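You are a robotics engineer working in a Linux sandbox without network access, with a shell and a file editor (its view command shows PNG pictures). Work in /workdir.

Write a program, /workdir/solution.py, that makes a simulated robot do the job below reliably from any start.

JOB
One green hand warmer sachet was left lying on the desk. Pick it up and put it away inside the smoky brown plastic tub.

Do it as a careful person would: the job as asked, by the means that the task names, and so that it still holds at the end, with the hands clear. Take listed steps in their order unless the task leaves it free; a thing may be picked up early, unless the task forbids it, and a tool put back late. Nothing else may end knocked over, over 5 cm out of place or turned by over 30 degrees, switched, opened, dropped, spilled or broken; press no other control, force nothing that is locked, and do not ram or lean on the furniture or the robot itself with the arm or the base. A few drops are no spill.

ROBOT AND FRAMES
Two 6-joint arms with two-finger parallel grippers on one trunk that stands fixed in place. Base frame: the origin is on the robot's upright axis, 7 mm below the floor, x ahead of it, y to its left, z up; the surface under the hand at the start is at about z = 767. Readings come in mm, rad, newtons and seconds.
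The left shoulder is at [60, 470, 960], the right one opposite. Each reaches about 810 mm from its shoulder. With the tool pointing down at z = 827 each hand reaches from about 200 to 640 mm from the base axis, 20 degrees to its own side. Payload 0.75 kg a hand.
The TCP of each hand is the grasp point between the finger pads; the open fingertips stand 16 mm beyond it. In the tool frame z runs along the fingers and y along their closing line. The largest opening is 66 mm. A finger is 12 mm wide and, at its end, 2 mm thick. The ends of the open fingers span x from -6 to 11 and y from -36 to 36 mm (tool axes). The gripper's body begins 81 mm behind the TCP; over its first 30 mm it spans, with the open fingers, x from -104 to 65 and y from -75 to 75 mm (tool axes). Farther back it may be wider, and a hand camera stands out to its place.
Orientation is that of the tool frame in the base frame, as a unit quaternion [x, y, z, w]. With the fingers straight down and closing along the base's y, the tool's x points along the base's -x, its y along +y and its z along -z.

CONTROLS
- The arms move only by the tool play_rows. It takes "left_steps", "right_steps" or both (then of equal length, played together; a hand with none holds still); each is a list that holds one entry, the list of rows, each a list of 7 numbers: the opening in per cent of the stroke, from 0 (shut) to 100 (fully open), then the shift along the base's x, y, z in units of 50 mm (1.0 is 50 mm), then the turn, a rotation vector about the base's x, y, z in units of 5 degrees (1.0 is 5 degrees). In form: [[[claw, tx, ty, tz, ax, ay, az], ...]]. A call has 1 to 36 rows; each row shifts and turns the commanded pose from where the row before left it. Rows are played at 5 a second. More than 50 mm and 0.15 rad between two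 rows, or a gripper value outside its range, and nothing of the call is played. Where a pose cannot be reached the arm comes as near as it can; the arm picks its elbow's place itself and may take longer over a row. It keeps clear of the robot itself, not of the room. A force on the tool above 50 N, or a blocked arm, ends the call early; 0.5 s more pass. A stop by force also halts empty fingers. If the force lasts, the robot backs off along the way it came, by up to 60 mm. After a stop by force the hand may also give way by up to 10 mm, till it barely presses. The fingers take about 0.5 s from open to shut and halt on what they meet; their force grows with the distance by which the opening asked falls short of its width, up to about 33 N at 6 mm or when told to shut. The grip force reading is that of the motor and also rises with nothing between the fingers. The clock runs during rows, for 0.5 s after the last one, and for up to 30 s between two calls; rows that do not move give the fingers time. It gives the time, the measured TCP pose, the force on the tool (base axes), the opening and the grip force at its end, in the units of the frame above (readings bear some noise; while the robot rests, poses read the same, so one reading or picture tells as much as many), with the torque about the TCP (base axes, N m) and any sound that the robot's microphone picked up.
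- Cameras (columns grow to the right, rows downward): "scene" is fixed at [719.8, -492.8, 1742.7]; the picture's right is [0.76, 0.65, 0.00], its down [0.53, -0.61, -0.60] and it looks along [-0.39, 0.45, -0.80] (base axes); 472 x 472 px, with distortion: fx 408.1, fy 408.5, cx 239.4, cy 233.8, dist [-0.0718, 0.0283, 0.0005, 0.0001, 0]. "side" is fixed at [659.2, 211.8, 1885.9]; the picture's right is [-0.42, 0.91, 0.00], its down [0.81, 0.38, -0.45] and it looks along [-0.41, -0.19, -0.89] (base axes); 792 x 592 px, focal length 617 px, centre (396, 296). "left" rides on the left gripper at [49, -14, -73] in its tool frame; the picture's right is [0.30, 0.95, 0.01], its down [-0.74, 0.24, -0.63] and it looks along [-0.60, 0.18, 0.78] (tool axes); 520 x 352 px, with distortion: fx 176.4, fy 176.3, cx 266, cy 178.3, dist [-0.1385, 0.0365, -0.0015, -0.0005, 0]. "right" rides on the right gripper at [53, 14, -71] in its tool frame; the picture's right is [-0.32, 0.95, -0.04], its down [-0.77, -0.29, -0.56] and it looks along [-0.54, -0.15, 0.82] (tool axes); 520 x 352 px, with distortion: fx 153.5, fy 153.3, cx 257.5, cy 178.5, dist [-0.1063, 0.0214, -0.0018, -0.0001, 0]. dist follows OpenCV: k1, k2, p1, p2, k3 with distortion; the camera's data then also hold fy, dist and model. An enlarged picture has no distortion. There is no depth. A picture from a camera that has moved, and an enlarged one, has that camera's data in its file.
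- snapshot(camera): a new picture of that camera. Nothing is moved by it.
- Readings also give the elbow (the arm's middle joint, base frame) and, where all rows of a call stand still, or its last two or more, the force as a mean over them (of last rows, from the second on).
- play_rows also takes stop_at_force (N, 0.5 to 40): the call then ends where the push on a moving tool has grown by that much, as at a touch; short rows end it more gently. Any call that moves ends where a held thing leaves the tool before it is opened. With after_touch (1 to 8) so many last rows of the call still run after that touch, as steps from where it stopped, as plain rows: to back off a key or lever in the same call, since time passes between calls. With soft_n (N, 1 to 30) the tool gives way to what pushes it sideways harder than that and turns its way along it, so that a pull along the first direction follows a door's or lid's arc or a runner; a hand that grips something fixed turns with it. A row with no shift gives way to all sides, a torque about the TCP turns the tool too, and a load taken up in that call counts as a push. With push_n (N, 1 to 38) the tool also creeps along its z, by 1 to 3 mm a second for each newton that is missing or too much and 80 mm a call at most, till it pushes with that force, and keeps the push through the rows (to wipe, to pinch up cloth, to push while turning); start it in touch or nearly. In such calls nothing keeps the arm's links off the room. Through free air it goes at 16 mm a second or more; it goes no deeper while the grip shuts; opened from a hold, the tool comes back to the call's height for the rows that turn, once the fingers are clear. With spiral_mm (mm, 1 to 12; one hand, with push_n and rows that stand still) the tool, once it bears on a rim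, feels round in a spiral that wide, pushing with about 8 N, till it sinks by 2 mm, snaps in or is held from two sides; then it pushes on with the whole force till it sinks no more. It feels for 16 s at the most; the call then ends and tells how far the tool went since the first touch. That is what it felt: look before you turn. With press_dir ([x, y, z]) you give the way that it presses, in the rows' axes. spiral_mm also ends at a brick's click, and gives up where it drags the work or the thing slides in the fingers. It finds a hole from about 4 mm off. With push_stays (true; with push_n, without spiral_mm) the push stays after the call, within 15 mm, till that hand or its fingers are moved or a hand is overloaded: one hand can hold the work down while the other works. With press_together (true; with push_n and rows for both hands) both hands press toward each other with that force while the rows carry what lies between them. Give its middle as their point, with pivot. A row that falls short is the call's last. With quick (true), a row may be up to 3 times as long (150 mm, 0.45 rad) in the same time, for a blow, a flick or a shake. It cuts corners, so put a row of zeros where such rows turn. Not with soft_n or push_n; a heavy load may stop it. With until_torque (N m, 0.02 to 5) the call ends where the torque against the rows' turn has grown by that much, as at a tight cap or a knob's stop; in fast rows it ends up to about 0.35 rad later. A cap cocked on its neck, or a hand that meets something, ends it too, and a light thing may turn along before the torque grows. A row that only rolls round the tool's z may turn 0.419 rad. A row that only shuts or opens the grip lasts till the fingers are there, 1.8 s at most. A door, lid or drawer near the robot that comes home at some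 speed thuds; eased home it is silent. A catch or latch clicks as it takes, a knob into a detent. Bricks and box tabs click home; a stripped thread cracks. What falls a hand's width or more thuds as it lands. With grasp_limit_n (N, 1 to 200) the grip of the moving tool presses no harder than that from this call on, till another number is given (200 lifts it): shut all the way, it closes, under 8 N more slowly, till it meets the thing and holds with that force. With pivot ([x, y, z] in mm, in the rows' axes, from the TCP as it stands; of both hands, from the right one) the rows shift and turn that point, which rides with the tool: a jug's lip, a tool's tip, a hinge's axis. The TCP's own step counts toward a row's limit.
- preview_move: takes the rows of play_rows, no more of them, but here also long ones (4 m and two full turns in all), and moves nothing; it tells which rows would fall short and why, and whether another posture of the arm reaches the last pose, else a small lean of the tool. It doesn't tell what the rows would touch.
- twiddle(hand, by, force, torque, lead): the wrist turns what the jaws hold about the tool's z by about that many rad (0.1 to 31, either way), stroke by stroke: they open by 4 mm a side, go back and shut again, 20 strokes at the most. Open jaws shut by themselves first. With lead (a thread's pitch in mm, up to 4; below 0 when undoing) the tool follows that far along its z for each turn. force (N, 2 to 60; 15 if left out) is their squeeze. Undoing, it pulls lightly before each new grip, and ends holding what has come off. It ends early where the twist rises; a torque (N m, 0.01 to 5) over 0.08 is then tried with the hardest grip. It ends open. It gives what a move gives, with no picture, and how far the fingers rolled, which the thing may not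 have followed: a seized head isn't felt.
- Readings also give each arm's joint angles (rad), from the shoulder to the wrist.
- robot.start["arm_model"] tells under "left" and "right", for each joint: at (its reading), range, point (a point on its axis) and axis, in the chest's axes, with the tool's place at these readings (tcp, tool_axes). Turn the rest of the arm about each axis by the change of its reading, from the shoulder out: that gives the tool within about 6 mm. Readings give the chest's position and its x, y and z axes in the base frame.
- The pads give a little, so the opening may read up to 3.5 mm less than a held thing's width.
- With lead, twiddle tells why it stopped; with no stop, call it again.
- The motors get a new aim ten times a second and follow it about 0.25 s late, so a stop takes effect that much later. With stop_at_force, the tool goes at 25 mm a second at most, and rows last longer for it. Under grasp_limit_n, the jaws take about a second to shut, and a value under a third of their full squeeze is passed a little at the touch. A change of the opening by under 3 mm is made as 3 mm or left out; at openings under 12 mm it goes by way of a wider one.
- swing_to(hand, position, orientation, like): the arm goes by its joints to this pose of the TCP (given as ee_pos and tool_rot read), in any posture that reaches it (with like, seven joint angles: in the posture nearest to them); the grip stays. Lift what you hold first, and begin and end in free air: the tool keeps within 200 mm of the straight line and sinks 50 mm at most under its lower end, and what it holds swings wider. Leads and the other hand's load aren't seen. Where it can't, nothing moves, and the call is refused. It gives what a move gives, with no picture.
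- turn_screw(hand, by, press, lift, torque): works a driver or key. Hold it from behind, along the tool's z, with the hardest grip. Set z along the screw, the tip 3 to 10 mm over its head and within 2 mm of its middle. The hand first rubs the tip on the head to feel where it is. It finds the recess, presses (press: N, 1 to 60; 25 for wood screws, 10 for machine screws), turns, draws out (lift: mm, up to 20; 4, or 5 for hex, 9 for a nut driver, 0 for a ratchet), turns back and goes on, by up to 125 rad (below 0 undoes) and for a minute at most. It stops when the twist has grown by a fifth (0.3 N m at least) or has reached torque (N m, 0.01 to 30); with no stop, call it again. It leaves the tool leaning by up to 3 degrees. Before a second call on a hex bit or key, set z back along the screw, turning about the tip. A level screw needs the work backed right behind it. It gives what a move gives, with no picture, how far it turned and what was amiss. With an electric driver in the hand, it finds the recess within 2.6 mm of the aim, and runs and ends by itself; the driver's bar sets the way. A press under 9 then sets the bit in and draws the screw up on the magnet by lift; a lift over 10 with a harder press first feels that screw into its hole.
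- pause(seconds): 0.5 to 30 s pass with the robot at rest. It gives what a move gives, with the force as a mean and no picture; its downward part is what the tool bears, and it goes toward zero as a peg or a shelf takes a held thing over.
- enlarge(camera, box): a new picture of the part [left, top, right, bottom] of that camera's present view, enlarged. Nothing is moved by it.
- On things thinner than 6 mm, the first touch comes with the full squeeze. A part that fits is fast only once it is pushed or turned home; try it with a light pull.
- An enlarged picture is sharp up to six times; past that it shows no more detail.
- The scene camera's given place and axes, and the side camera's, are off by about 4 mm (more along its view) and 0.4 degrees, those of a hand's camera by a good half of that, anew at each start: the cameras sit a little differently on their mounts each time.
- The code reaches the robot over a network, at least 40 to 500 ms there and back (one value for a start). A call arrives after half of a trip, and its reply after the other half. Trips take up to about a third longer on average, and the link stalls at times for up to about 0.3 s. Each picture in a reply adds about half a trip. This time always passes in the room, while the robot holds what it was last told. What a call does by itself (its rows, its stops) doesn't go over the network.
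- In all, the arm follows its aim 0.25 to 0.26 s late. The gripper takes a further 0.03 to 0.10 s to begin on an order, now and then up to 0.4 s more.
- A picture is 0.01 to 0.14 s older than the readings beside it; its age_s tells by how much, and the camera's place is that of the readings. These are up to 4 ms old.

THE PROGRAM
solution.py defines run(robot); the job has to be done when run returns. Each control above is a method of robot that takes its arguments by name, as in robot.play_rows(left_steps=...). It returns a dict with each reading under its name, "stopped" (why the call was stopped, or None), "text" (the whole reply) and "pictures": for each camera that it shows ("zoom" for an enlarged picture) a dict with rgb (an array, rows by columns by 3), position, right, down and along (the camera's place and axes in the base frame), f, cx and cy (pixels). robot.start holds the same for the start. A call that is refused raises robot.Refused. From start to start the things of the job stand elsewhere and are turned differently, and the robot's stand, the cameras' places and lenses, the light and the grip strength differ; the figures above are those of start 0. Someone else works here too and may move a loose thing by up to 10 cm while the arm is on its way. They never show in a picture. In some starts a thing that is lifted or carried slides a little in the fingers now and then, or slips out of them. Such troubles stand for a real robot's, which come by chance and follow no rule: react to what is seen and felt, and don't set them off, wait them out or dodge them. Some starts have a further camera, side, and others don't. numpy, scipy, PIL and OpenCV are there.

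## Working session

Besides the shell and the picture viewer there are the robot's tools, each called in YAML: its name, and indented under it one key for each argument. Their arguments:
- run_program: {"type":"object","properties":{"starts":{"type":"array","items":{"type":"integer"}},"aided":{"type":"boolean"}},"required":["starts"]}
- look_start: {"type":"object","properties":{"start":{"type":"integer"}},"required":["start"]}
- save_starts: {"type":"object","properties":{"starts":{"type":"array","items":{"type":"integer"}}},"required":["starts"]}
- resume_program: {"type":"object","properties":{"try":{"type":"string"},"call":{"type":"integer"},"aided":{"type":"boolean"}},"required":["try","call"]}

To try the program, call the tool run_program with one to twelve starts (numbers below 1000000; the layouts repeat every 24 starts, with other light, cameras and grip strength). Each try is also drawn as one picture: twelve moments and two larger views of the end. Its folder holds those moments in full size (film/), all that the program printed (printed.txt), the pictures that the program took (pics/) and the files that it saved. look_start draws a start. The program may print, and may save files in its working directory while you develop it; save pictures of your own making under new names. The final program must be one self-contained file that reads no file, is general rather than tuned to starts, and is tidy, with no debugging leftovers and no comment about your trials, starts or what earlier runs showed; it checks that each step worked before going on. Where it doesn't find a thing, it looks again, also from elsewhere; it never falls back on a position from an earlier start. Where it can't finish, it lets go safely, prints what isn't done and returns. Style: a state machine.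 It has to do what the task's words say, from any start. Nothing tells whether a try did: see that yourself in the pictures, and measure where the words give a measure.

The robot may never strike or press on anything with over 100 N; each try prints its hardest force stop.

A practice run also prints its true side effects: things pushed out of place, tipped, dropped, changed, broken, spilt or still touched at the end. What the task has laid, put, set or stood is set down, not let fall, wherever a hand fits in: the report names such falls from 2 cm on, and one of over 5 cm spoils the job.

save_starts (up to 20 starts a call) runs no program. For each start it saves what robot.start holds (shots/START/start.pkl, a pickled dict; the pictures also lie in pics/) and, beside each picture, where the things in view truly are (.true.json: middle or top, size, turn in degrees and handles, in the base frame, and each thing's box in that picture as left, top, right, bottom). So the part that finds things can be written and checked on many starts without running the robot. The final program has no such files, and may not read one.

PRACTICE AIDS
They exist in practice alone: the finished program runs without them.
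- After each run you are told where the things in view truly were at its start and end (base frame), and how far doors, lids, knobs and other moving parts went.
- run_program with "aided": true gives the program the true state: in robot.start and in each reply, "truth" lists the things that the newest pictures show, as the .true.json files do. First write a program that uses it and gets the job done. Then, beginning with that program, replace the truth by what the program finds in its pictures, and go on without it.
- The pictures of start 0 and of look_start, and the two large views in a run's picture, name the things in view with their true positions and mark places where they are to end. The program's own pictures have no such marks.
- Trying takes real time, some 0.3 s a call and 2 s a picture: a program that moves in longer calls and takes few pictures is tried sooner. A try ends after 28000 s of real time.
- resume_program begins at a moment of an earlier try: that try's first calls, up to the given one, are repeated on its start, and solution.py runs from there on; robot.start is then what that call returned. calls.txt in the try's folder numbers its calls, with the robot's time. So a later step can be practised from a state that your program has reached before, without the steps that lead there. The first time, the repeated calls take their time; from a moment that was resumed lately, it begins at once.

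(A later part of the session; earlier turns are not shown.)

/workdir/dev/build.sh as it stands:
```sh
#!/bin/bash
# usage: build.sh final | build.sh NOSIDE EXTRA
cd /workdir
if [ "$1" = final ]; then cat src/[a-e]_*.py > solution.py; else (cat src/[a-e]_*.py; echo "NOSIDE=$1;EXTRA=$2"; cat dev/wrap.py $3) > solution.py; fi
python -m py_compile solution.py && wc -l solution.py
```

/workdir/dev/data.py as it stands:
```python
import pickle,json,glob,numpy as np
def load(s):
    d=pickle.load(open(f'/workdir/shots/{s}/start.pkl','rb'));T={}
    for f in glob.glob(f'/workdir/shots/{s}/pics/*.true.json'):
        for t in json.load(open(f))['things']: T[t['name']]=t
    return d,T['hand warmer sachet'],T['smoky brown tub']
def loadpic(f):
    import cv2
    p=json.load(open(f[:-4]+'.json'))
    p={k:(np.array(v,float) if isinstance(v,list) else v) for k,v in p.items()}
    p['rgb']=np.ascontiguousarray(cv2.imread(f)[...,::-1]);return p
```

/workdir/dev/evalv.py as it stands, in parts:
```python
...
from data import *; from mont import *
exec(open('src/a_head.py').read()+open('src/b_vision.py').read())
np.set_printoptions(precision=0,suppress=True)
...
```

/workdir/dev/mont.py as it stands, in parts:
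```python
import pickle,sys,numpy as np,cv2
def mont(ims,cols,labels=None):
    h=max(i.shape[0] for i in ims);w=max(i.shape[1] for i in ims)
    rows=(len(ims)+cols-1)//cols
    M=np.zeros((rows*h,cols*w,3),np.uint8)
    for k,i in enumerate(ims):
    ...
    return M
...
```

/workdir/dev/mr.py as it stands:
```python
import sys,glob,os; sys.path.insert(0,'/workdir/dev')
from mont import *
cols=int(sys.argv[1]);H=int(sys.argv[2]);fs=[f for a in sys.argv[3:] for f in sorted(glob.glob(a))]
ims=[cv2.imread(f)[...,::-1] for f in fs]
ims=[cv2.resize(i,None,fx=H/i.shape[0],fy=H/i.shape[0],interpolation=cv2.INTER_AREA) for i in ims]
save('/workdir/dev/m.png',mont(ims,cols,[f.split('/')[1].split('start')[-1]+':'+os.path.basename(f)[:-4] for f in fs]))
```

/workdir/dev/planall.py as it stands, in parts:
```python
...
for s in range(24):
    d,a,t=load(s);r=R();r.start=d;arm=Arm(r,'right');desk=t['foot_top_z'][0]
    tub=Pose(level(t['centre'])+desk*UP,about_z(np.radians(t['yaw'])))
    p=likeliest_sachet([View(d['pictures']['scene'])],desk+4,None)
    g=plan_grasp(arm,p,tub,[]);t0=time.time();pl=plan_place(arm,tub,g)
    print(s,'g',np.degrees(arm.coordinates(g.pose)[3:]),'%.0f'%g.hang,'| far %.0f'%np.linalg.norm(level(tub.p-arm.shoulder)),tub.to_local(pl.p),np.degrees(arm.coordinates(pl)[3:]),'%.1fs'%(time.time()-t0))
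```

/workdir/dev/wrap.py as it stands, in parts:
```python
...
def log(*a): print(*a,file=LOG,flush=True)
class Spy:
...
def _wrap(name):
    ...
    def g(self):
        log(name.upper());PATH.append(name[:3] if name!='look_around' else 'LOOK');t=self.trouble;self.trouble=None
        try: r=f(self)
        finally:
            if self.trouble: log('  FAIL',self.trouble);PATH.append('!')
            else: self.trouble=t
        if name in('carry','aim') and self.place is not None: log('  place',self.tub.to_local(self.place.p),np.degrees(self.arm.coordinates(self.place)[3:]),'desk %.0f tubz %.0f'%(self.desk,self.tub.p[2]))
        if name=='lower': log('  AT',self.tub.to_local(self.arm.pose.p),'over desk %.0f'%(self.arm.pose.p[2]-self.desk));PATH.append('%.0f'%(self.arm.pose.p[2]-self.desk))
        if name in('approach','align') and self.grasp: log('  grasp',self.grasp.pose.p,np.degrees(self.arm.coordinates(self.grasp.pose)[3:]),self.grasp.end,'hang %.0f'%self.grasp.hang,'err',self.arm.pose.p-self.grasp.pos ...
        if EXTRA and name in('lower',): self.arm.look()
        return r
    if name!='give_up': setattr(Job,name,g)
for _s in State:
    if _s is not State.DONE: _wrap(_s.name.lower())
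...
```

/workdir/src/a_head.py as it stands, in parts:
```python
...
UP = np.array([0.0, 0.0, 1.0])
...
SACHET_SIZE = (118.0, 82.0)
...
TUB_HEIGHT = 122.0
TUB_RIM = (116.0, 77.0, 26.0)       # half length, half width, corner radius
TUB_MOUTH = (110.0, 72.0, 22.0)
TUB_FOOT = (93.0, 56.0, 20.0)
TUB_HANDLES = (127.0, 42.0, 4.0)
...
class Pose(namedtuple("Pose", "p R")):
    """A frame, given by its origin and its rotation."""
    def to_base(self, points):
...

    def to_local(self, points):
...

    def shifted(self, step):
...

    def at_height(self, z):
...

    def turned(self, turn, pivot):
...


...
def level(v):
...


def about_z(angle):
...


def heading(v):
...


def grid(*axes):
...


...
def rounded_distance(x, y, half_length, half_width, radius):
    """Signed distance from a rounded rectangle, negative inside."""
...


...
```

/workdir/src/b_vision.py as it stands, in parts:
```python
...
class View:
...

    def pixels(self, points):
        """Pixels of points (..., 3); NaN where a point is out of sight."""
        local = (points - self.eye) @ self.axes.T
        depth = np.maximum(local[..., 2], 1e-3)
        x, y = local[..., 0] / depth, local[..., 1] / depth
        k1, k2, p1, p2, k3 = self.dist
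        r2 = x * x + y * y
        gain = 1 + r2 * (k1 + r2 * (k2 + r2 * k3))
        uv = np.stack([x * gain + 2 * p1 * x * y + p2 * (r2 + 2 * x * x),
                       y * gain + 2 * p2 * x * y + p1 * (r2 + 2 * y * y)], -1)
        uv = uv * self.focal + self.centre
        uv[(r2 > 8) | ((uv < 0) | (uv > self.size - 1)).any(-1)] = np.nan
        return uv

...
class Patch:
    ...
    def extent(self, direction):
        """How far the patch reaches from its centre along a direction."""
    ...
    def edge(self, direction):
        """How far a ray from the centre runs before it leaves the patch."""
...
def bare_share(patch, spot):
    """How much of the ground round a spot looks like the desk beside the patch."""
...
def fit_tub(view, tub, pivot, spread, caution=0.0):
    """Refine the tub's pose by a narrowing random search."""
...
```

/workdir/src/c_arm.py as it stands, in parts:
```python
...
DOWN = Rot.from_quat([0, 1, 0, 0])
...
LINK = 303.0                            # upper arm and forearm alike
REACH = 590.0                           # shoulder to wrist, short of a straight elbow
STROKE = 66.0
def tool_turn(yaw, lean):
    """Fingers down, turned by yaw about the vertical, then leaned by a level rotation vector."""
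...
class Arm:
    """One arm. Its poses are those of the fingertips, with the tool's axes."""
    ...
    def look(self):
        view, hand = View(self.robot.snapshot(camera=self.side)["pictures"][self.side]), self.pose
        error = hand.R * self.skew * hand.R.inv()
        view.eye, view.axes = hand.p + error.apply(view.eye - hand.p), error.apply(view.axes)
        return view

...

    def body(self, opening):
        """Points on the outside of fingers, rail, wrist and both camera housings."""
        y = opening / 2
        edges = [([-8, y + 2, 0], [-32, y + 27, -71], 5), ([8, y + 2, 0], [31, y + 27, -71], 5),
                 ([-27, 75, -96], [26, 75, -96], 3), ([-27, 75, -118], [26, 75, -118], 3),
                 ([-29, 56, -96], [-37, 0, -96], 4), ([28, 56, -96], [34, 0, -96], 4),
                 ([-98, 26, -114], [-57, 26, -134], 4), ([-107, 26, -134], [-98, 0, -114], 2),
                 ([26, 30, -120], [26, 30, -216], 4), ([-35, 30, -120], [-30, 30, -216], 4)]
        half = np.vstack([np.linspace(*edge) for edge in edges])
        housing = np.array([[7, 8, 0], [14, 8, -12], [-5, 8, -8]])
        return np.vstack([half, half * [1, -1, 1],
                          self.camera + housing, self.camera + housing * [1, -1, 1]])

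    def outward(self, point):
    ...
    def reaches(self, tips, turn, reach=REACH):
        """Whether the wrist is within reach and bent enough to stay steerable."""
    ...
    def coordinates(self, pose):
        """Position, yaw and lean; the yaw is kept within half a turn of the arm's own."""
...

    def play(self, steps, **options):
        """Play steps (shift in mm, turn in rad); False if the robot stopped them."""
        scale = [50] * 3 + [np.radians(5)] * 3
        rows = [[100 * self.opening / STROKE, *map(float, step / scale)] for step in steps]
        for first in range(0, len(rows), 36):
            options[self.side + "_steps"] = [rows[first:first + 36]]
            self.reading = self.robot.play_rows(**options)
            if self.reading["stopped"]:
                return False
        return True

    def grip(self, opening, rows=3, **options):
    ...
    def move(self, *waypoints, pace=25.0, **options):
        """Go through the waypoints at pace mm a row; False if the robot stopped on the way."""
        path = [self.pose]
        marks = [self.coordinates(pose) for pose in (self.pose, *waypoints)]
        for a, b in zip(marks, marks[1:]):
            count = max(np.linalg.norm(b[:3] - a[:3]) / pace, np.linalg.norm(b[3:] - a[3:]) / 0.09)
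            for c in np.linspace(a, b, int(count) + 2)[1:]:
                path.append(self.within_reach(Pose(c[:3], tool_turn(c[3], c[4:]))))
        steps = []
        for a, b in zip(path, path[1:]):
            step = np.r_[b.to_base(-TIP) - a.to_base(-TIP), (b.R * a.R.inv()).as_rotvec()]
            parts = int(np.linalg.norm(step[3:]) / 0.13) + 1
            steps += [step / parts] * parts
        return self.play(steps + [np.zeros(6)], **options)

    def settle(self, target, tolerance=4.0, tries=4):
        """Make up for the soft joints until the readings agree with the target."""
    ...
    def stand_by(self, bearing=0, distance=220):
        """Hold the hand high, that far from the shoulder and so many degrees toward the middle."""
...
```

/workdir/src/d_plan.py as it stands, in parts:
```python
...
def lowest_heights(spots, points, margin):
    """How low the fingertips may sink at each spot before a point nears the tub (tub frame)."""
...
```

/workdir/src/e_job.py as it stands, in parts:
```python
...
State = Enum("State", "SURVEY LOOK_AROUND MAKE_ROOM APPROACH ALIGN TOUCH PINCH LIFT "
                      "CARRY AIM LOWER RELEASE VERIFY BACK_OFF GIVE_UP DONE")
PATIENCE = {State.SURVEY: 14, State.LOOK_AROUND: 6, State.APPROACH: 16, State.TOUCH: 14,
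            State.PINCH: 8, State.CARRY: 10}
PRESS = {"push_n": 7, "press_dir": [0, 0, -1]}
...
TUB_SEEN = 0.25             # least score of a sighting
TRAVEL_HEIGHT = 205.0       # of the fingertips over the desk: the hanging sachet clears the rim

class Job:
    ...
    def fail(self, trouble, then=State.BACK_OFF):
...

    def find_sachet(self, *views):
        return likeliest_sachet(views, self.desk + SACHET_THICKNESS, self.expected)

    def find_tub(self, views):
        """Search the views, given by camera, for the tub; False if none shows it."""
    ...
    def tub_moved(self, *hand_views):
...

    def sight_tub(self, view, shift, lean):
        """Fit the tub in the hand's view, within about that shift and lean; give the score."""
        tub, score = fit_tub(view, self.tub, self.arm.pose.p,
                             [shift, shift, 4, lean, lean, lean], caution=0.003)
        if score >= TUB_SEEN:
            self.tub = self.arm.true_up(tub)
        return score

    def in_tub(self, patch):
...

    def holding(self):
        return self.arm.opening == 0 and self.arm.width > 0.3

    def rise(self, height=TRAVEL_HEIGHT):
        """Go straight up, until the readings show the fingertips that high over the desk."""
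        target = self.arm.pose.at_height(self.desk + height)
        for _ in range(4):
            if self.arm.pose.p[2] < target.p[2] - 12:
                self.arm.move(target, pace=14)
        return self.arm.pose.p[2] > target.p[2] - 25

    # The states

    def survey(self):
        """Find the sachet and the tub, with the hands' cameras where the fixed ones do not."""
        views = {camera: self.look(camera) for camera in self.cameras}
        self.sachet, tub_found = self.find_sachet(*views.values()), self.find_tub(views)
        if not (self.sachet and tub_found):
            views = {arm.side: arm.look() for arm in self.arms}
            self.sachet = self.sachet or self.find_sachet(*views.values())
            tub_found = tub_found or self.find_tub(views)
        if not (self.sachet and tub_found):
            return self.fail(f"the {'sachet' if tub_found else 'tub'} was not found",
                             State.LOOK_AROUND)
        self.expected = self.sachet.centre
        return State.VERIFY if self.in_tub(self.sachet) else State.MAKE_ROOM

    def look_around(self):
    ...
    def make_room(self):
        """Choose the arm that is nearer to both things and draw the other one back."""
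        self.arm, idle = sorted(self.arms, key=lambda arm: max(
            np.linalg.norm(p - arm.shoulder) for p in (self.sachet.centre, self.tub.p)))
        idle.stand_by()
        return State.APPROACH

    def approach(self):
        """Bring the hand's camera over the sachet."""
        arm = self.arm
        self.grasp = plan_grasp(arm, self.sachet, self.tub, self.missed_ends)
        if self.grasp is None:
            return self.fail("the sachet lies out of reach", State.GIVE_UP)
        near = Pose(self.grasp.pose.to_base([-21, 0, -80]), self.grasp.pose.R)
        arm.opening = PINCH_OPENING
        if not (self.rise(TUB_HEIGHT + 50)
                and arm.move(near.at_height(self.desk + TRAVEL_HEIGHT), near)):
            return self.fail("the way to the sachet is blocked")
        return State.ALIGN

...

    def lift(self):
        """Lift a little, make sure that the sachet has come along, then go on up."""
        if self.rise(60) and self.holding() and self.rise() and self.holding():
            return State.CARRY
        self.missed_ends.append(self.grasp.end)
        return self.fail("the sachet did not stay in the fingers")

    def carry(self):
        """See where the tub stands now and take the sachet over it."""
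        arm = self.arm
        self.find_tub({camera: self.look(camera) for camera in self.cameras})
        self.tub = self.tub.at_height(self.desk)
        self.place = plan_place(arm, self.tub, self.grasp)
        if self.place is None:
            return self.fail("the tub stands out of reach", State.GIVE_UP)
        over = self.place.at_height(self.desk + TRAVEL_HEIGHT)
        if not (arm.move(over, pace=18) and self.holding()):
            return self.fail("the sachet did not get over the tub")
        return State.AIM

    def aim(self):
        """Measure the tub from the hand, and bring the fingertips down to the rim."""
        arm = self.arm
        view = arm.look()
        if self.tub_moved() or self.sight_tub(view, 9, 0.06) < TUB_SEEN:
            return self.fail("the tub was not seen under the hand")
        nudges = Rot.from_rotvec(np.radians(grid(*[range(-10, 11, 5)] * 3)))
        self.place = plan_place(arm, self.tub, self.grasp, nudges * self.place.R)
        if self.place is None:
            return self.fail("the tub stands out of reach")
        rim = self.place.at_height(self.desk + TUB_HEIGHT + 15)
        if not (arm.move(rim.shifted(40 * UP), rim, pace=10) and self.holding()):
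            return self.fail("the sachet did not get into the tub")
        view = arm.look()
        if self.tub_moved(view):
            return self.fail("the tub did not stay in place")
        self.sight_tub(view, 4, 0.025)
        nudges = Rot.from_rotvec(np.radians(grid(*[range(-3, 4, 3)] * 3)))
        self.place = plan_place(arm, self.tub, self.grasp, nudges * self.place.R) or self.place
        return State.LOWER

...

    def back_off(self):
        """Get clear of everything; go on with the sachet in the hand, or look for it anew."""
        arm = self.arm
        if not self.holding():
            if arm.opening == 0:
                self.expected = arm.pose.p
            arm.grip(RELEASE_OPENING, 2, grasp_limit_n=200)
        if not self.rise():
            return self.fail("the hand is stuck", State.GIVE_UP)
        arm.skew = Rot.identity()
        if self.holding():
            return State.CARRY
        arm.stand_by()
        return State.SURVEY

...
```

```bash
cd /workdir && tail -9 runs/011_start8/log.txt | dev/sq; grep -h "name" runs/011_start2/log.txt | head -2; python - <<'E'
import sys; sys.path.insert(0,'dev')
from data import *
d,a,t=load(1);print(d['arm_model']['right']['range'])
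exec(''.join(open(f).read() for f in sorted(glob.glob('src/*.py'))))
class R: pass
C=[]
for s in range(40):
    r=R();r.start=load(s)[0];C.append(Arm(r,'right').camera)
print(np.min(C,0),np.max(C,0))
E
python dev/mr.py 2 480 runs/010_start1/film/09*.png runs/010_start22/film/09*.png
```

```text
 70 r 131.4 [3.3 -2.4 -27.7] -> [644.6 -142.8 920] F [0.2 -0.4 4.8] w 1.9 4.4 S [672 -145 876] T [445 32 815]
 71 r 133.8 [-3.5 2.5 24.8] -> [638.2 -138.5 916.7] F [-9.2 -6.2 -9.1] w 1.9 4.4 S [656 -131 867] T [445 32 815]
 72 r 136.3 [3.4 -2.9 -21.8] -> [643.4 -143.3 918.4] F [-18.9 -14.4 -2.6] w 1.9 4.2 S [669 -140 875] T [445 32 815]
 73 r 138.7 [-2.3 3. 26.4] -> [639.4 -138.3 918.7] F [-1.7 0 -8.8] w 1.9 4.4 S [659 -131 869] T [445 32 815]
 74 r 140.6 [3.4 -11.6 -118.6] -> [640.5 -138.4 901.6] F [-15.5 -11.3 -3.7] w 0 20.3 stopped in row 3 (hand): the held thing left the tool; the commanded pose is now the 
 75 r 142.5 [0. 0. 0.] -> [640.4 -138.5 901.5] F [-19.2 -13.1 -3.4] w 49.6 0 S [623 -95 759] T [445 32 815]
 76 r 144.7 [-1. -0.5 78. ] -> [641.8 -138.3 961.4] F [19.1 12.7 0.1] w 49.6 0 S [623 -95 759] T [445 32 815]
 77 r 146.1 [-2.4 -0.7 18.1] -> [640.7 -138.4 981.2] F [32.3 21.5 6.5] w 49.6 0 S [623 -95 759] T [445 32 815]
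 78 r 151.1 [-358.2 -331.5 164.7] -> [285.5 -471.4 1176.6] F [8.4 1.5 7.3] w 49.6 0 S [623 -95 759] T [445 32 815]
{'name': 'hand warmer sachet', 'centre': [628.0, -203.0, 880.0], 'corners': [[634.0, -254.0, 869.0], [665.0, -185.0, 831.0], [607.0, -145.0, 871.0], [587.0, -202.0, 908.0]], 'top_z': 923.0}
{'name': 'hand warmer sachet', 'centre': [591.0, -208.0, 875.0], 'corners': [[626.0, -224.0, 858.0], [634.0, -200.0, 889.0], [554.0, -191.0, 895.0], [546.0, -207.0, 835.0]], 'top_z': 917.0}
[[-3.05433, 3.05433], [-1.81514, 1.22173], [0.0, 0.0], [0.03491, 3.10669], [-3.05433, 3.05433], [-1.8326, 2.19911], [-3.05433, 3.05433]]
[ 40.6809165    7.70768279 -90.68101693] [ 54.83301131  19.95918746 -84.12596152]
```

View /workdir/dev/m.png

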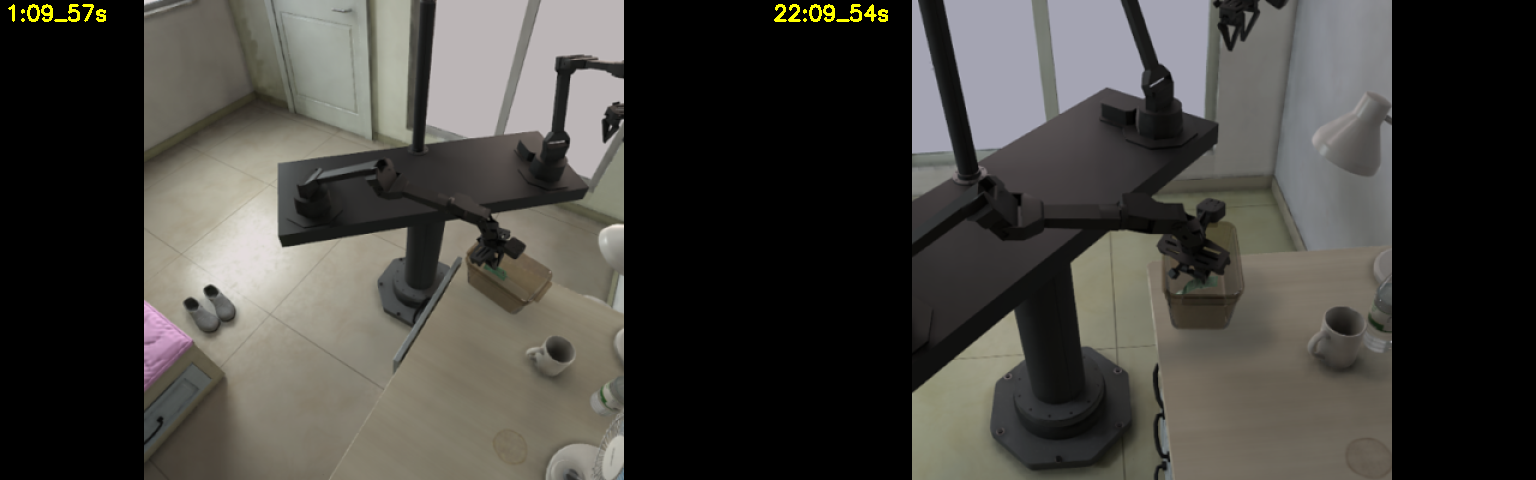

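```bash
cd /workdir && cat > dev/plan2.py <<'E'
import sys,time; sys.path.insert(0,'dev')
from data import *
exec(''.join(open(f).read() for f in sorted(glob.glob('src/*.py'))))
np.set_printoptions(precision=0,suppress=True)
from multiprocessing import Pool
class R: pass
def f(a):
    s,extra=a
    d,a,t=load(s);r=R();r.start=d;arm=Arm(r,'right');desk=t['foot_top_z'][0]
    tub=Pose(level(t['centre'])+desk*UP,about_z(np.radians(t['yaw'])));tub=tub.shifted(extra*arm.outward(tub.p))
    own = heading(arm.outward(tub.p))
    G=grid(range(-160, 161, 10), range(0, 71, 4), range(-20, 21, 10))
    roll, out, aside = np.radians(G).T
    turns = tool_turn(own + roll, about_z(own).apply(np.c_[aside, -out, 0 * out]))
    body=np.vstack([arm.body(30),[[22,0,0],[-22,0,0]]]);floor=grid(range(-78,79,4),range(-36,37,6));res={}
    for i in range(len(G)):
        spots = floor[arm.reaches(tub.to_base(np.insert(floor, 2, 50, 1)), turns[i], 603)]
        if not len(spots): continue
        pts=(tub.R.inv()*turns[i]).apply(body)
        for m in(4,7,11):
            h=lowest_heights(spots,pts,m)
            for re in(590,596):
                c=np.where(arm.reaches(tub.to_base(np.c_[spots,h]),turns[i],re),h,999)
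                if c.min()<res.get((m,re),(999,))[0]: res[m,re]=(c.min(),G[i],spots[c.argmin()])
    return f'{s}+{extra} {np.linalg.norm(level(tub.p-arm.shoulder)):.0f} '+' '.join(f'{k[0]}/{k[1]}:{v[0]:.0f}' for k,v in sorted(res.items()))+f'  {res.get((7,596))[1:] if res else ""}'.replace('array','')
with Pool(4) as p:
    for o in p.map(f,[(s,e) for s in(1,9,22,14,20,2) for e in(0,30,60)]): print(o)
E
nproc; time python dev/plan2.py
```

```text
2
1+0 707 4/590:32 4/596:20 7/590:51 7/596:46 11/590:63 11/596:56  (([60., 52.,  0.]), ([46., 30.]))
1+30 737 4/590:59 4/596:55 7/590:69 7/596:69 11/590:79 11/596:73  (([160.,  32., -10.]), ([-34., -12.]))
1+60 767 4/590:83 4/596:82 7/590:87 7/596:87 11/590:96 11/596:91  (([160.,  44., -10.]), ([-26., -12.]))
9+0 707 4/590:33 4/596:20 7/590:46 7/596:36 11/590:58 11/596:50  (([50., 52., 10.]), ([-46., -36.]))
9+30 737 4/590:62 4/596:57 7/590:71 7/596:69 11/590:79 11/596:73  (([160.,  32., -10.]), ([26., 12.]))
9+60 767 4/590:84 4/596:80 7/590:90 7/596:85 11/590:96 11/596:91  (([160.,  40.,   0.]), ([38., -6.]))
22+0 645 4/590:7 4/596:7 7/590:9 7/596:7 11/590:25 11/596:15  (([160.,  12.,   0.]), ([-14.,   0.]))
22+30 675 4/590:19 4/596:13 7/590:29 7/596:25 11/590:46 11/596:45  (([160.,  28.,   0.]), ([-10., -24.]))
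22+60 705 4/590:56 4/596:52 7/590:64 7/596:59 11/590:76 11/596:68  (([160.,  36., -10.]), ([-22., -24.]))
14+0 693 4/590:15 4/596:15 7/590:27 7/596:17 11/590:39 11/596:31  (([60., 44., 10.]), ([-46., -24.]))
14+30 723 4/590:46 4/596:46 7/590:64 7/596:58 11/590:73 11/596:66  (([70., 56.,  0.]), ([-50.,  -6.]))
14+60 753 4/590:78 4/596:72 7/590:81 7/596:81 11/590:91 11/596:85  (([160.,  40., -10.]), ([18., 12.]))
20+0 681 4/590:14 4/596:13 7/590:17 7/596:17 11/590:45 11/596:42  (([-100.,   36.,    0.]), ([-42.,   6.]))
20+30 711 4/590:32 4/596:29 7/590:51 7/596:49 11/590:63 11/596:63  (([50., 52.,  0.]), ([-50., -18.]))
20+60 741 4/590:69 4/596:66 7/590:75 7/596:69 11/590:79 11/596:79  (([160.,  32., -10.]), ([30., 18.]))
2+0 673 4/590:12 4/596:12 7/590:17 7/596:12 11/590:37 11/596:31  (([-100.,   28.,    0.]), ([-26.,   6.]))
2+30 703 4/590:20 4/596:16 7/590:46 7/596:40 11/590:58 11/596:54  (([50., 52., 10.]), ([-50., -36.]))
2+60 733 4/590:54 4/596:54 7/590:69 7/596:64 11/590:73 11/596:73  (([160.,  28., -10.]), ([34., 18.]))
real	0m32.081s
user	0m58.180s
sys	0m4.240s
```

```bash
cd /workdir && cat > src/d_plan.py <<'E'


# ---------------------------------------------------------------- planning

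PINCH_OPENING = 60.0
HEM = 12.0                  # how far inside the sachet's end the outer finger comes down
RELEASE_OPENING = 40.0
SET_DOWN_HEIGHT = 36.0      # of the fingertips, when the hanging end rests on the ground
ROLLS = np.arange(-160, 161, 10)

Grasp = namedtuple("Grasp", "pose end")     # end: from the sachet's middle to the pinched end


def grasp_on(patch, turn, end):
    """The pinch with both fingers on the sachet, near one of its ends."""
    offset = max(patch.edge(end) - HEM - PINCH_OPENING / 2, 0.0)
    return Grasp(Pose(patch.centre + offset * end, turn), end)


def tub_clearance(tub, points):
    """The least distance of points from the tub, taken as a solid."""
    x, y, z = tub.to_local(points).T
    aside = np.minimum(rounded_distance(x, y, *TUB_RIM), rounded_distance(x, y, *TUB_HANDLES))
    aside += 20 * np.clip(0.85 - z / TUB_HEIGHT, 0, 1)
    return np.maximum(aside, z - TUB_HEIGHT).min()


def plan_grasp(arm, patch, tub, place, missed_ends):
    """The best reachable pinch: along the sachet, over bare desk and clear of the tub."""
    body, options = arm.body(PINCH_OPENING), []
    for roll in np.radians(ROLLS):
        yaw = heading(arm.outward(patch.centre)) + roll
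        across, closing = about_z(yaw).apply([[1, 0, 0], [0, 1, 0]])
        for end in (closing, -closing):
            spot = grasp_on(patch, DOWN, end).pose.p
            cost = (0.35 * (patch.extent(across) + patch.extent(-across))
                    - 0.4 * min(patch.edge(end) + patch.extent(-end), SACHET_SIZE[0])
                    - 40 * bare_share(patch, spot + PINCH_OPENING / 2 * end)
                    + 5 * abs(roll - arm.roll(place))
                    + sum(12 * max(end @ missed, 0) ** 8 for missed in missed_ends))
            for tilt in range(-50, 51, 5):
                pose = Pose(spot, tool_turn(yaw, np.radians(tilt) * closing))
                points = pose.to_base(body)
                room = min(tub_clearance(tub, points), points[body[:, 2] < -60, 2].min() - spot[2])
                if room > 3 and arm.reaches(spot, pose.R, REACH - 10)[0]:
                    options.append((cost + 0.012 * tilt ** 2 + 2 * max(30 - room, 0),
                                    Grasp(pose, end)))
    return min(options, key=lambda option: option[0])[1] if options else None


def lowest_heights(spots, points, margins):
    """How low the fingertips may sink at each spot with each margin to the tub (tub frame)."""
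    x, y = spots[:, :1] + points[:, 0], spots[:, 1:] + points[:, 1]
    from_mouth = rounded_distance(x, y, *TUB_MOUTH)
    from_rim = rounded_distance(x, y, TUB_HANDLES[0], *TUB_RIM[1:])
    for margin in margins:
        ground = np.clip(((from_mouth + margin) / 19 + 1) * TUB_HEIGHT, 3, TUB_HEIGHT + margin)
        ground[from_rim > 2 * margin] = 2 * margin
        yield np.maximum((ground - points[:, 2]).max(1), SET_DOWN_HEIGHT)


def plan_place(arm, tub, like=None, leeway=0):
    """The reachable hand pose that takes the sachet to the tub's floor with most room to spare.

    With like, the hand is turned by no more than leeway degrees from that pose.
    """
    if like is None:
        own = heading(arm.outward(tub.p))
        roll, out, aside = np.radians(grid(ROLLS, range(0, 57, 4), (-10, 0, 10))).T
        turns = tool_turn(own + roll, about_z(own).apply(np.c_[aside, -out, 0 * out]))
        efforts = 12 * np.hypot(out, aside) + 1.5 * abs(roll - arm.roll(arm.pose))
    else:
        nudges = np.radians(grid(*[np.linspace(-leeway, leeway, 5)] * 3))
        turns = Rot.from_rotvec(nudges * [1, 1, 0.5]) * like.R
        efforts = 12 * np.linalg.norm(nudges, axis=1)
    body, sachet = arm.body(RELEASE_OPENING), grid((-38, 38), (-35, 35), [0])
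    floor = grid(range(-66, 67, 6), range(-30, 31, 6), [SET_DOWN_HEIGHT])
    best, best_cost = None, np.inf
    for i in np.argsort(efforts):
        if efforts[i] > best_cost:
            break
        spots = floor[arm.reaches(tub.to_base(floor), turns[i], REACH + 6), :2]
        if len(spots) == 0:
            continue
        turn = tub.R.inv() * turns[i]
        heights = np.array([*lowest_heights(spots, turn.apply(body), (7, 13, 22))])
        corners = spots[:, None] + turn.apply(sachet)[:, :2]
        overlap = rounded_distance(*corners.T, *TUB_FOOT).clip(0).max(0)
        tips = tub.to_base(np.c_[spots, heights[0]])
        costs = ([0.6, 0.5, 0.25] @ (heights - SET_DOWN_HEIGHT) + 0.3 * overlap
                 + 0.05 * np.linalg.norm(spots * [1, 2], axis=1) + efforts[i])
        costs[~arm.reaches(tips, turns[i], REACH - 15)] += 2
        costs[~arm.reaches(tips, turns[i])] = np.inf
        if costs.min() < best_cost:
            best, best_cost = Pose(tips[costs.argmin()], turns[i]), costs.min()
    return best
E
python - <<'E'
def sub(f,a,b):
    s=open(f).read(); assert a in s,(f,a); open(f,'w').write(s.replace(a,b))
sub('src/c_arm.py','REACH = 590.0','REACH = 593.0')
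sub('src/c_arm.py','''    def play(self''','''    def roll(self, pose):
        return self.coordinates(pose)[3] - heading(self.outward(pose.p))

    def play(self''')
sub('src/c_arm.py','np.linalg.norm(b[3:] - a[3:]) / 0.09','np.linalg.norm(b[3:] - a[3:]) / 0.11')
s=open('src/e_job.py').read()
s=s.replace('"CARRY AIM LOWER','"CARRY AIM ENTER LOWER').replace('State.CARRY: 10}','State.CARRY: 10, State.VERIFY: 4}').replace('TRAVEL_HEIGHT = 205.0','TRAVEL_HEIGHT = 210.0')
s=s.replace('''        return State.VERIFY if self.in_tub(self.sachet) else State.MAKE_ROOM
''','''        return State.MAKE_ROOM
''')
s=s.replace('''        idle.stand_by()
        return State.APPROACH
''','''        idle.stand_by()
        self.place = plan_place(self.arm, self.tub)
        if self.place is None:
            return self.fail("the tub stands out of reach", State.LOOK_AROUND)
        return State.VERIFY if self.in_tub(self.sachet) else State.APPROACH
''')
s=s.replace('self.tub, self.missed_ends)','self.tub, self.place, self.missed_ends)').replace('"the sachet lies out of reach", State.GIVE_UP','"the sachet lies out of reach"')
a=s.index('    def lift(self)');b=s.index('    def back_off(self)')
s=s[:a]+'''    def lift(self):
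        """Lift until the sachet clears the rim, and make sure that it has come along."""
        if self.holding() and self.rise() and self.holding():
            return State.CARRY
        self.missed_ends.append(self.grasp.end)
        return self.fail("the sachet did not stay in the fingers")

    def carry(self):
        """See where the tub stands now and take the sachet over it."""
        arm = self.arm
        if self.visits[State.CARRY] > 1 or self.tub_moved():
            self.find_tub({arm.side: arm.look(), **self.fixed_views()})
            self.place = plan_place(arm, self.tub)
        if self.place is None:
            return self.fail("the tub stands out of reach")
        self.tub = self.tub.at_height(self.desk)
        return self.bring(State.AIM, self.place.at_height(self.desk + TRAVEL_HEIGHT), pace=18)

    def aim(self):
        """Measure the tub from the hand, and bring the fingertips down to the rim."""
        view = self.arm.look()
        if not self.sight_tub(view, ROUGH):
            return self.fail("the tub was not seen under the hand")
        self.place = plan_place(self.arm, self.tub, self.place, 8)
        if self.place is None or self.tub_moved(view):
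            return self.fail("the tub did not stay in place")
        rim = self.place.at_height(max(self.desk + TUB_HEIGHT + 10, self.place.p[2]))
        return self.bring(State.ENTER, rim.shifted(55 * UP), rim, pace=12)

    def enter(self):
        """Measure the tub again from close by, and go half way down."""
        view = self.arm.look()
        self.sight_tub(view, FINE)
        self.place = plan_place(self.arm, self.tub, self.place, 3) or self.place
        if self.tub_moved(view):
            return self.fail("the tub did not stay in place")
        if self.place.p[2] > self.desk + HIGHEST_RELEASE:
            return self.fail("the tub's floor is out of reach")
        half = (self.arm.pose.p[2] - self.place.p[2]) / 2 * UP
        return self.bring(State.LOWER, self.place.shifted(1.6 * half), self.place.shifted(half))

    def lower(self):
        """Sink until the sachet rests on the tub's floor."""
        if self.tub_moved():
            return self.fail("the tub did not stay in place")
        arrived = self.arm.settle(self.place, 5, 3) < 12
        return State.RELEASE if arrived else self.fail("the hand did not get down into the tub")

    def release(self):
        """Open by degrees, so that the sachet unfolds where it rests, and draw the hand out."""
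        for opening in (12, 20, 28, RELEASE_OPENING):
            self.arm.grip(opening, 1, grasp_limit_n=200)
        self.expected = self.tub.p
        return State.VERIFY if self.rise() else self.fail("the hand did not get out of the tub")

    def verify(self):
        """Look into the tub from above, then take the hand away."""
        arm = self.arm
        arm.move(self.place.at_height(self.desk + TRAVEL_HEIGHT + 20))
        view = arm.look()
        patch = self.find_sachet(view)
        tub, score = fit_tub(view, self.tub, arm.pose.p, ROUGH, CAUTION)
        arm.stand_by()
        if not (score >= TUB_SEEN and patch and lies_in(tub, patch)):
            return self.fail("the sachet was not seen in the tub", State.SURVEY)
        print("Done: the sachet lies in the tub.")
        return State.DONE

'''+s[b:]
a=s.index('    def sight_tub(self');b=s.index('    def holding(self')
s=s[:a]+'''    def sight_tub(self, view, spread):
        """Fit the tub in the hand's view and true up the hand by it; False if it is not there."""
        tub, score = fit_tub(view, self.tub, self.arm.pose.p, spread, CAUTION)
        if score >= TUB_SEEN:
            self.tub = self.arm.true_up(tub, view)
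        return score >= TUB_SEEN

'''+s[b:]
s=s.replace('self.in_tub(self.sachet)','lies_in(self.tub, self.sachet)')
s=s.replace('''    # The states
''','''    def bring(self, then, *waypoints, pace=10):
        """Move the held sachet; give the state that follows."""
        if self.arm.move(*waypoints, pace=pace) and self.holding():
            return then
        return self.fail("the way into the tub is blocked" if self.holding()
                         else "the sachet slipped out of the fingers")

    # The states
''')
s=s.replace('''    def find_sachet(self''','''    def fixed_views(self):
        return {camera: self.look(camera) for camera in self.cameras}

    def find_sachet(self''').replace('''        views = {camera: self.look(camera) for camera in self.cameras}
''','''        views = self.fixed_views()
''')
s=s.replace('''TRAVEL_HEIGHT = ''','''ROUGH = (9, 9, 4, 0.06, 0.06, 0.12)     # doubt of the tub's pose from the hand: shift and turn
FINE = (4, 4, 3, 0.025, 0.025, 0.03)
CAUTION = 0.003
HIGHEST_RELEASE = 100.0
TRAVEL_HEIGHT = ''',1)
open('src/e_job.py','w').write(s)
open('src/b_vision.py','a').write('''

def lies_in(tub, patch):
    x, y, _ = tub.to_local(patch.centre)
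    return rounded_distance(x, y, *TUB_FOOT) < 8
''')
sub('src/b_vision.py','''    def pixels(self, points):''','''    def turn(self, turn, pivot):
        self.eye, self.axes = pivot + turn.apply(self.eye - pivot), turn.apply(self.axes)

    def pixels(self, points):''')
s=open('src/c_arm.py').read()
a=s.index('        error = hand.R * self.skew');b=s.index('    def body(')
s=s[:a]+'''        view.turn(hand.R * self.skew * hand.R.inv(), hand.p)
        return view

    def true_up(self, thing, view):
        """Correct hand and view by an upright thing that seems to lean; give its true pose."""
        hand, error = self.pose, Rot.from_rotvec(np.cross(thing.R.apply(UP), UP))
        self.skew = self.skew * hand.R.inv() * error * hand.R
        view.turn(error, hand.p)
        return thing.turned(error, hand.p)

'''+s[b:]
open('src/c_arm.py','w').write(s)
s=open('dev/wrap.py').read()
s=s.replace("if name in('carry','aim')","if name in('carry','aim','enter')").replace("'hang %.0f'%self.grasp.hang,","")
s=s.replace("        if EXTRA and name in('lower',): self.arm.look()\n","""        if EXTRA and name in('lower',): self.arm.look()
        c=self.robot.T.get('hand warmer sachet',{}).get('corners')
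        if c and name in('enter','lower'): log('  tail',self.arm.pose.p[2]-np.array(c)[:,2],'lowest',np.array(c)[:,2].min()-self.desk)
""")
open('dev/wrap.py','w').write(s)
sub('dev/planall.py','''g=plan_grasp(arm,p,tub,[]);t0=time.time();pl=plan_place(arm,tub,g)
    print(s,'g',np.degrees(arm.coordinates(g.pose)[3:]),'%.0f'%g.hang,'| far %.0f'%np.linalg.norm(level(tub.p-arm.shoulder)),tub.to_local(pl.p),np.degrees(arm.coordinates(pl)[3:]),'%.1fs'%(time.time()-t0))''','''t0=time.time();pl=plan_place(arm,tub);t1=time.time();g=plan_grasp(arm,p,tub,pl,[]);t2=time.time();plan_place(arm,tub,pl,8)
    an=lambda q:np.degrees([arm.roll(q),np.linalg.norm(arm.coordinates(q)[4:])])
    print(s,'g',an(g.pose),'| far %.0f'%np.linalg.norm(level(tub.p-arm.shoulder)),tub.to_local(pl.p),an(pl),'%.1f %.1f %.1fs'%(t1-t0,t2-t1,time.time()-t2))''')
E
dev/build.sh 0 1; python dev/planall.py
```

```text
889 solution.py
0 g [-111.    0.] | far 400 [-0. 12. 36.] [-108.    4.] 0.2 0.2 0.0s
1 g [162.  25.] | far 707 [-30.  -6.  59.] [160.  26.] 0.6 0.2 0.1s
2 g [-39.  20.] | far 673 [-24.   6.  36.] [-109.   28.] 0.7 0.2 0.1s
3 g [-80.  10.] | far 583 [-6. -6. 36.] [-19.   0.] 0.3 0.2 0.1s
4 g [-111.   10.] | far 563 [ 0.  0. 36.] [-20.   0.] 0.1 0.2 0.1s
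5 g [-12.  15.] | far 568 [ 0. 12. 36.] [-89.   0.] 0.1 0.2 0.0s
6 g [-51.   0.] | far 598 [ -0. -12.  36.] [-99.   8.] 0.2 0.2 0.0s
7 g [60. 30.] | far 595 [-0.  6. 36.] [160.   4.] 0.4 0.2 0.0s
8 g [-111.   15.] | far 633 [ 6. -6. 36.] [-109.   12.] 0.5 0.2 0.1s
9 g [39. 35.] | far 707 [30.  6. 59.] [160.  26.] 0.6 0.2 0.1s
10 g [-29.   0.] | far 665 [-30.   6.  36.] [-99.  28.] 0.7 0.2 0.1s
11 g [-100.    0.] | far 662 [18. -6. 36.] [-119.   24.] 0.7 0.2 0.1s
12 g [-33.   0.] | far 372 [-0.  6. 36.] [59.  0.] 0.1 0.2 0.0s
13 g [51.  0.] | far 582 [ 0.  0. 36.] [-30.   0.] 0.1 0.2 0.1s
14 g [-19.  20.] | far 693 [-54.  -6.  36.] [60. 48.] 0.6 0.2 0.1s
15 g [-49.   0.] | far 591 [-0.  6. 36.] [-20.   0.] 0.5 0.2 0.1s
16 g [ 2. 30.] | far 660 [ 42. -12.  36.] [-79.  32.] 0.7 0.2 0.1s
17 g [-121.   15.] | far 626 [ 6. -0. 36.] [-110.   12.] 0.4 0.2 0.1s
18 g [-80.   0.] | far 641 [-24.  12.  36.] [-89.  20.] 0.6 0.2 0.1s
19 g [-109.   20.] | far 644 [-18.   0.  36.] [-100.   20.] 0.7 0.2 0.1s
20 g [-121.   15.] | far 681 [-42.  12.  39.] [-98.  37.] 0.6 0.2 0.1s
21 g [29. 20.] | far 642 [-54.  -0.  36.] [158.   0.] 0.7 0.2 0.0s
22 g [162.  25.] | far 645 [-0. -6. 36.] [160.  16.] 0.7 0.2 0.1s
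23 g [-39.  35.] | far 656 [24. -6. 36.] [-89.  24.] 0.7 0.2 0.1s
```

run_program:
  starts: [0,1,7,9,14,20,21,22]
  aided: true

```text
start 0: the program ran to its end; ended at 76 s after 52 calls; force stops 0; side effects: none; picture: runs/012_start0/film.png
truly, at the start (base frame, mm): hand warmer sachet middle [446.0, -417.0, 771.0], turned 78.0 degrees; smoky brown tub middle [368.0, -215.0, 828.0], turned -160.0 degrees
truly, at the end (base frame, mm): hand warmer sachet middle [362.0, -231.0, 777.0]; smoky brown tub middle [368.0, -215.0, 828.0], turned -160.0 degrees
truly, parts that move: side unit top drawer slides from 0 (shut) to 360 (open) mm: 0 at the start, 0 to 0 on the way, 0 at the end; desk fan speed dial turns from 0 (shut) to 120 (open) degrees: 0 at the start, 0 to 0 on the way, 0 at the end; desk fan vanes turns from 0 (shut) to 180 (open) degrees: 0 at the start, 0 to 0 on the way, 0 at the end; side unit middle drawer slides from 0 (shut) to 360 (open) mm: 27.5 at the start, 27.5 to 27.5 on the way, 27.5 at the end; desk lamp switch slides from 0 (shut) to 2 (open) mm: -0 at the start, -0 to -0 on the way, -0 at the end
Done: the sachet lies in the tub.
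sur mak app ali app ali tou pin lif car aim ent low 36 rel ver

start 1: the program ran to its end; ended at 85 s after 54 calls; force stops 0; side effects: hand warmer sachet was let fall 3 cm into its place; picture: runs/012_start1/film.png
truly, at the start (base frame, mm): hand warmer sachet middle [606.0, -99.0, 767.0], turned 31.0 degrees; smoky brown tub middle [495.0, 87.0, 824.0], turned 33.0 degrees
truly, at the end (base frame, mm): hand warmer sachet middle [489.0, 76.0, 774.0]; smoky brown tub middle [495.0, 87.0, 824.0], turned 33.0 degrees
truly, parts that move: side unit top drawer slides from 0 (shut) to 360 (open) mm: 64.1 at the start, 64.1 to 64.1 on the way, 64.1 at the end; ink pad lid turns from 0 (shut) to 115 (open) degrees: -0 at the start, -0 to -0 on the way, -0 at the end; side unit middle drawer slides from 0 (shut) to 360 (open) mm: 0 at the start, 0 to 0 on the way, 0 at the end; desk fan speed dial turns from 0 (shut) to 120 (open) degrees: 0 at the start, 0 to 0 on the way, 0 at the end; desk fan vanes turns from 0 (shut) to 180 (open) degrees: 0 at the start, 0 to 0 on the way, 0 at the end
Done: the sachet lies in the tub.
sur mak app ali app ali tou pin lif car aim ent low 65 rel ver

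start 7: the program ran to its end; ended at 74 s after 44 calls; force stops 0; side effects: none; picture: runs/012_start7/film.png
truly, at the start (base frame, mm): hand warmer sachet middle [542.0, -62.0, 762.0], turned -27.0 degrees; smoky brown tub middle [351.0, 49.0, 820.0], turned 135.0 degrees
truly, at the end (base frame, mm): hand warmer sachet middle [345.0, 45.0, 775.0]; smoky brown tub middle [344.0, 43.0, 820.0], turned 134.0 degrees
truly, parts that move: side unit top drawer slides from 0 (shut) to 360 (open) mm: 0 at the start, 0 to 0 on the way, 0 at the end; desk fan speed dial turns from 0 (shut) to 120 (open) degrees: 0 at the start, 0 to 0 on the way, 0 at the end; side unit middle drawer slides from 0 (shut) to 360 (open) mm: 58.6 at the start, 58.6 to 58.6 on the way, 58.6 at the end; desk fan vanes turns from 0 (shut) to 180 (open) degrees: 0 at the start, 0 to 0 on the way, 0 at the end
Done: the sachet lies in the tub.
sur mak app ali tou pin lif car aim ent low 35 rel ver

start 9: the program ran to its end; ended at 78 s after 44 calls; force stops 0; side effects: hand warmer sachet was let fall 3 cm into its place; picture: runs/012_start9/film.png
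truly, at the start (base frame, mm): hand warmer sachet middle [579.0, -36.0, 761.0], turned -98.0 degrees; smoky brown tub middle [401.0, 149.0, 819.0], turned -141.0 degrees
truly, at the end (base frame, mm): hand warmer sachet middle [391.0, 138.0, 770.0]; smoky brown tub middle [401.0, 149.0, 819.0], turned -141.0 degrees
truly, parts that move: side unit top drawer slides from 0 (shut) to 360 (open) mm: 44 at the start, 44 to 44 on the way, 44 at the end; desk fan speed dial turns from 0 (shut) to 120 (open) degrees: 0 at the start, 0 to 0 on the way, 0 at the end; side unit middle drawer slides from 0 (shut) to 360 (open) mm: 29.8 at the start, 29.8 to 29.8 on the way, 29.8 at the end; desk fan vanes turns from 0 (shut) to 180 (open) degrees: 0 at the start, 0 to 0 on the way, 0 at the end
Done: the sachet lies in the tub.
sur mak app ali tou pin lif car aim ent low 70 rel ver

start 14: the program ran to its end; ended at 90 s after 58 calls; force stops 0; side effects: hand warmer sachet was let fall 3 cm into its place; picture: runs/012_start14/film.png
truly, at the start (base frame, mm): hand warmer sachet middle [610.0, -140.0, 767.0], turned -171.0 degrees; smoky brown tub middle [517.0, 51.0, 825.0], turned -141.0 degrees
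truly, at the end (base frame, mm): hand warmer sachet middle [550.0, 94.0, 778.0]; smoky brown tub middle [517.0, 51.0, 825.0], turned -141.0 degrees
truly, parts that move: side unit top drawer slides from 0 (shut) to 360 (open) mm: 0 at the start, 0 to 0 on the way, 0 at the end; side unit middle drawer slides from 0 (shut) to 360 (open) mm: 0 at the start, 0 to 0 on the way, 0 at the end; desk fan speed dial turns from 0 (shut) to 120 (open) degrees: 0 at the start, 0 to 0 on the way, 0 at the end; desk fan vanes turns from 0 (shut) to 180 (open) degrees: 0 at the start, 0 to 0 on the way, 0 at the end
Done: the sachet lies in the tub.
sur mak app ali app ali tou pin lif car aim ent low 45 rel ver ! sur mak ver

start 20: the program ran to its end; ended at 75 s after 52 calls; force stops 0; side effects: none; picture: runs/012_start20/film.png
truly, at the start (base frame, mm): hand warmer sachet middle [524.0, -55.0, 769.0], turned -59.0 degrees; smoky brown tub middle [397.0, 122.0, 826.0], turned -135.0 degrees
truly, at the end (base frame, mm): hand warmer sachet middle [427.0, 143.0, 776.0]; smoky brown tub middle [397.0, 122.0, 826.0], turned -135.0 degrees
truly, parts that move: side unit top drawer slides from 0 (shut) to 360 (open) mm: 0 at the start, 0 to 0 on the way, 0 at the end; side unit middle drawer slides from 0 (shut) to 360 (open) mm: 32.2 at the start, 32.2 to 32.2 on the way, 32.2 at the end
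Done: the sachet lies in the tub.
sur mak app ali app ali tou pin lif car aim ent low 37 rel ver

start 21: the program ran to its end; ended at 94 s after 48 calls; force stops 0; side effects: hand warmer sachet was let fall 2 cm into its place; picture: runs/012_start21/film.png
truly, at the start (base frame, mm): hand warmer sachet middle [609.0, -107.0, 773.0], turned 59.0 degrees; smoky brown tub middle [355.0, 100.0, 830.0], turned 42.0 degrees; mug middle [644.0, 114.0, 817.0], turned -122.0 degrees; lid middle [738.0, 292.0, 979.0], turned -100.0 degrees
truly, at the end (base frame, mm): hand warmer sachet middle [319.0, 66.0, 780.0]; smoky brown tub middle [355.0, 100.0, 830.0], turned 42.0 degrees; desk lamp middle [605.0, 392.0, 997.0], turned -38.0 degrees
truly, parts that move: side unit top drawer slides from 0 (shut) to 360 (open) mm: 0 at the start, 0 to 0 on the way, 0 at the end; desk fan speed dial turns from 0 (shut) to 120 (open) degrees: 0 at the start, 0 to 0 on the way, 0 at the end; desk fan vanes turns from 0 (shut) to 180 (open) degrees: 0 at the start, 0 to 0 on the way, 0 at the end
Done: the sachet lies in the tub.
sur mak app ali tou pin lif car aim ! bac car aim ent low 37 rel ver

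start 22: the program ran to its end; ended at 83 s after 55 calls; force stops 0; side effects: none; picture: runs/012_start22/film.png
truly, at the start (base frame, mm): hand warmer sachet middle [634.0, -131.0, 772.0], turned -23.0 degrees; smoky brown tub middle [478.0, 21.0, 830.0], turned 125.0 degrees
truly, at the end (base frame, mm): hand warmer sachet middle [491.0, 19.0, 779.0]; smoky brown tub middle [478.0, 21.0, 830.0], turned 125.0 degrees
truly, parts that move: side unit top drawer slides from 0 (shut) to 360 (open) mm: 0 at the start, 0 to 0 on the way, 0 at the end; side unit middle drawer slides from 0 (shut) to 360 (open) mm: 0 at the start, 0 to 0 on the way, 0 at the end; desk fan speed dial turns from 0 (shut) to 120 (open) degrees: 0 at the start, 0 to 0 on the way, 0 at the end; desk fan vanes turns from 0 (shut) to 180 (open) degrees: 0 at the start, 0 to 0 on the way, 0 at the end
Done: the sachet lies in the tub.
sur mak app ali app ali tou pin lif car aim ent low 34 rel ver
```

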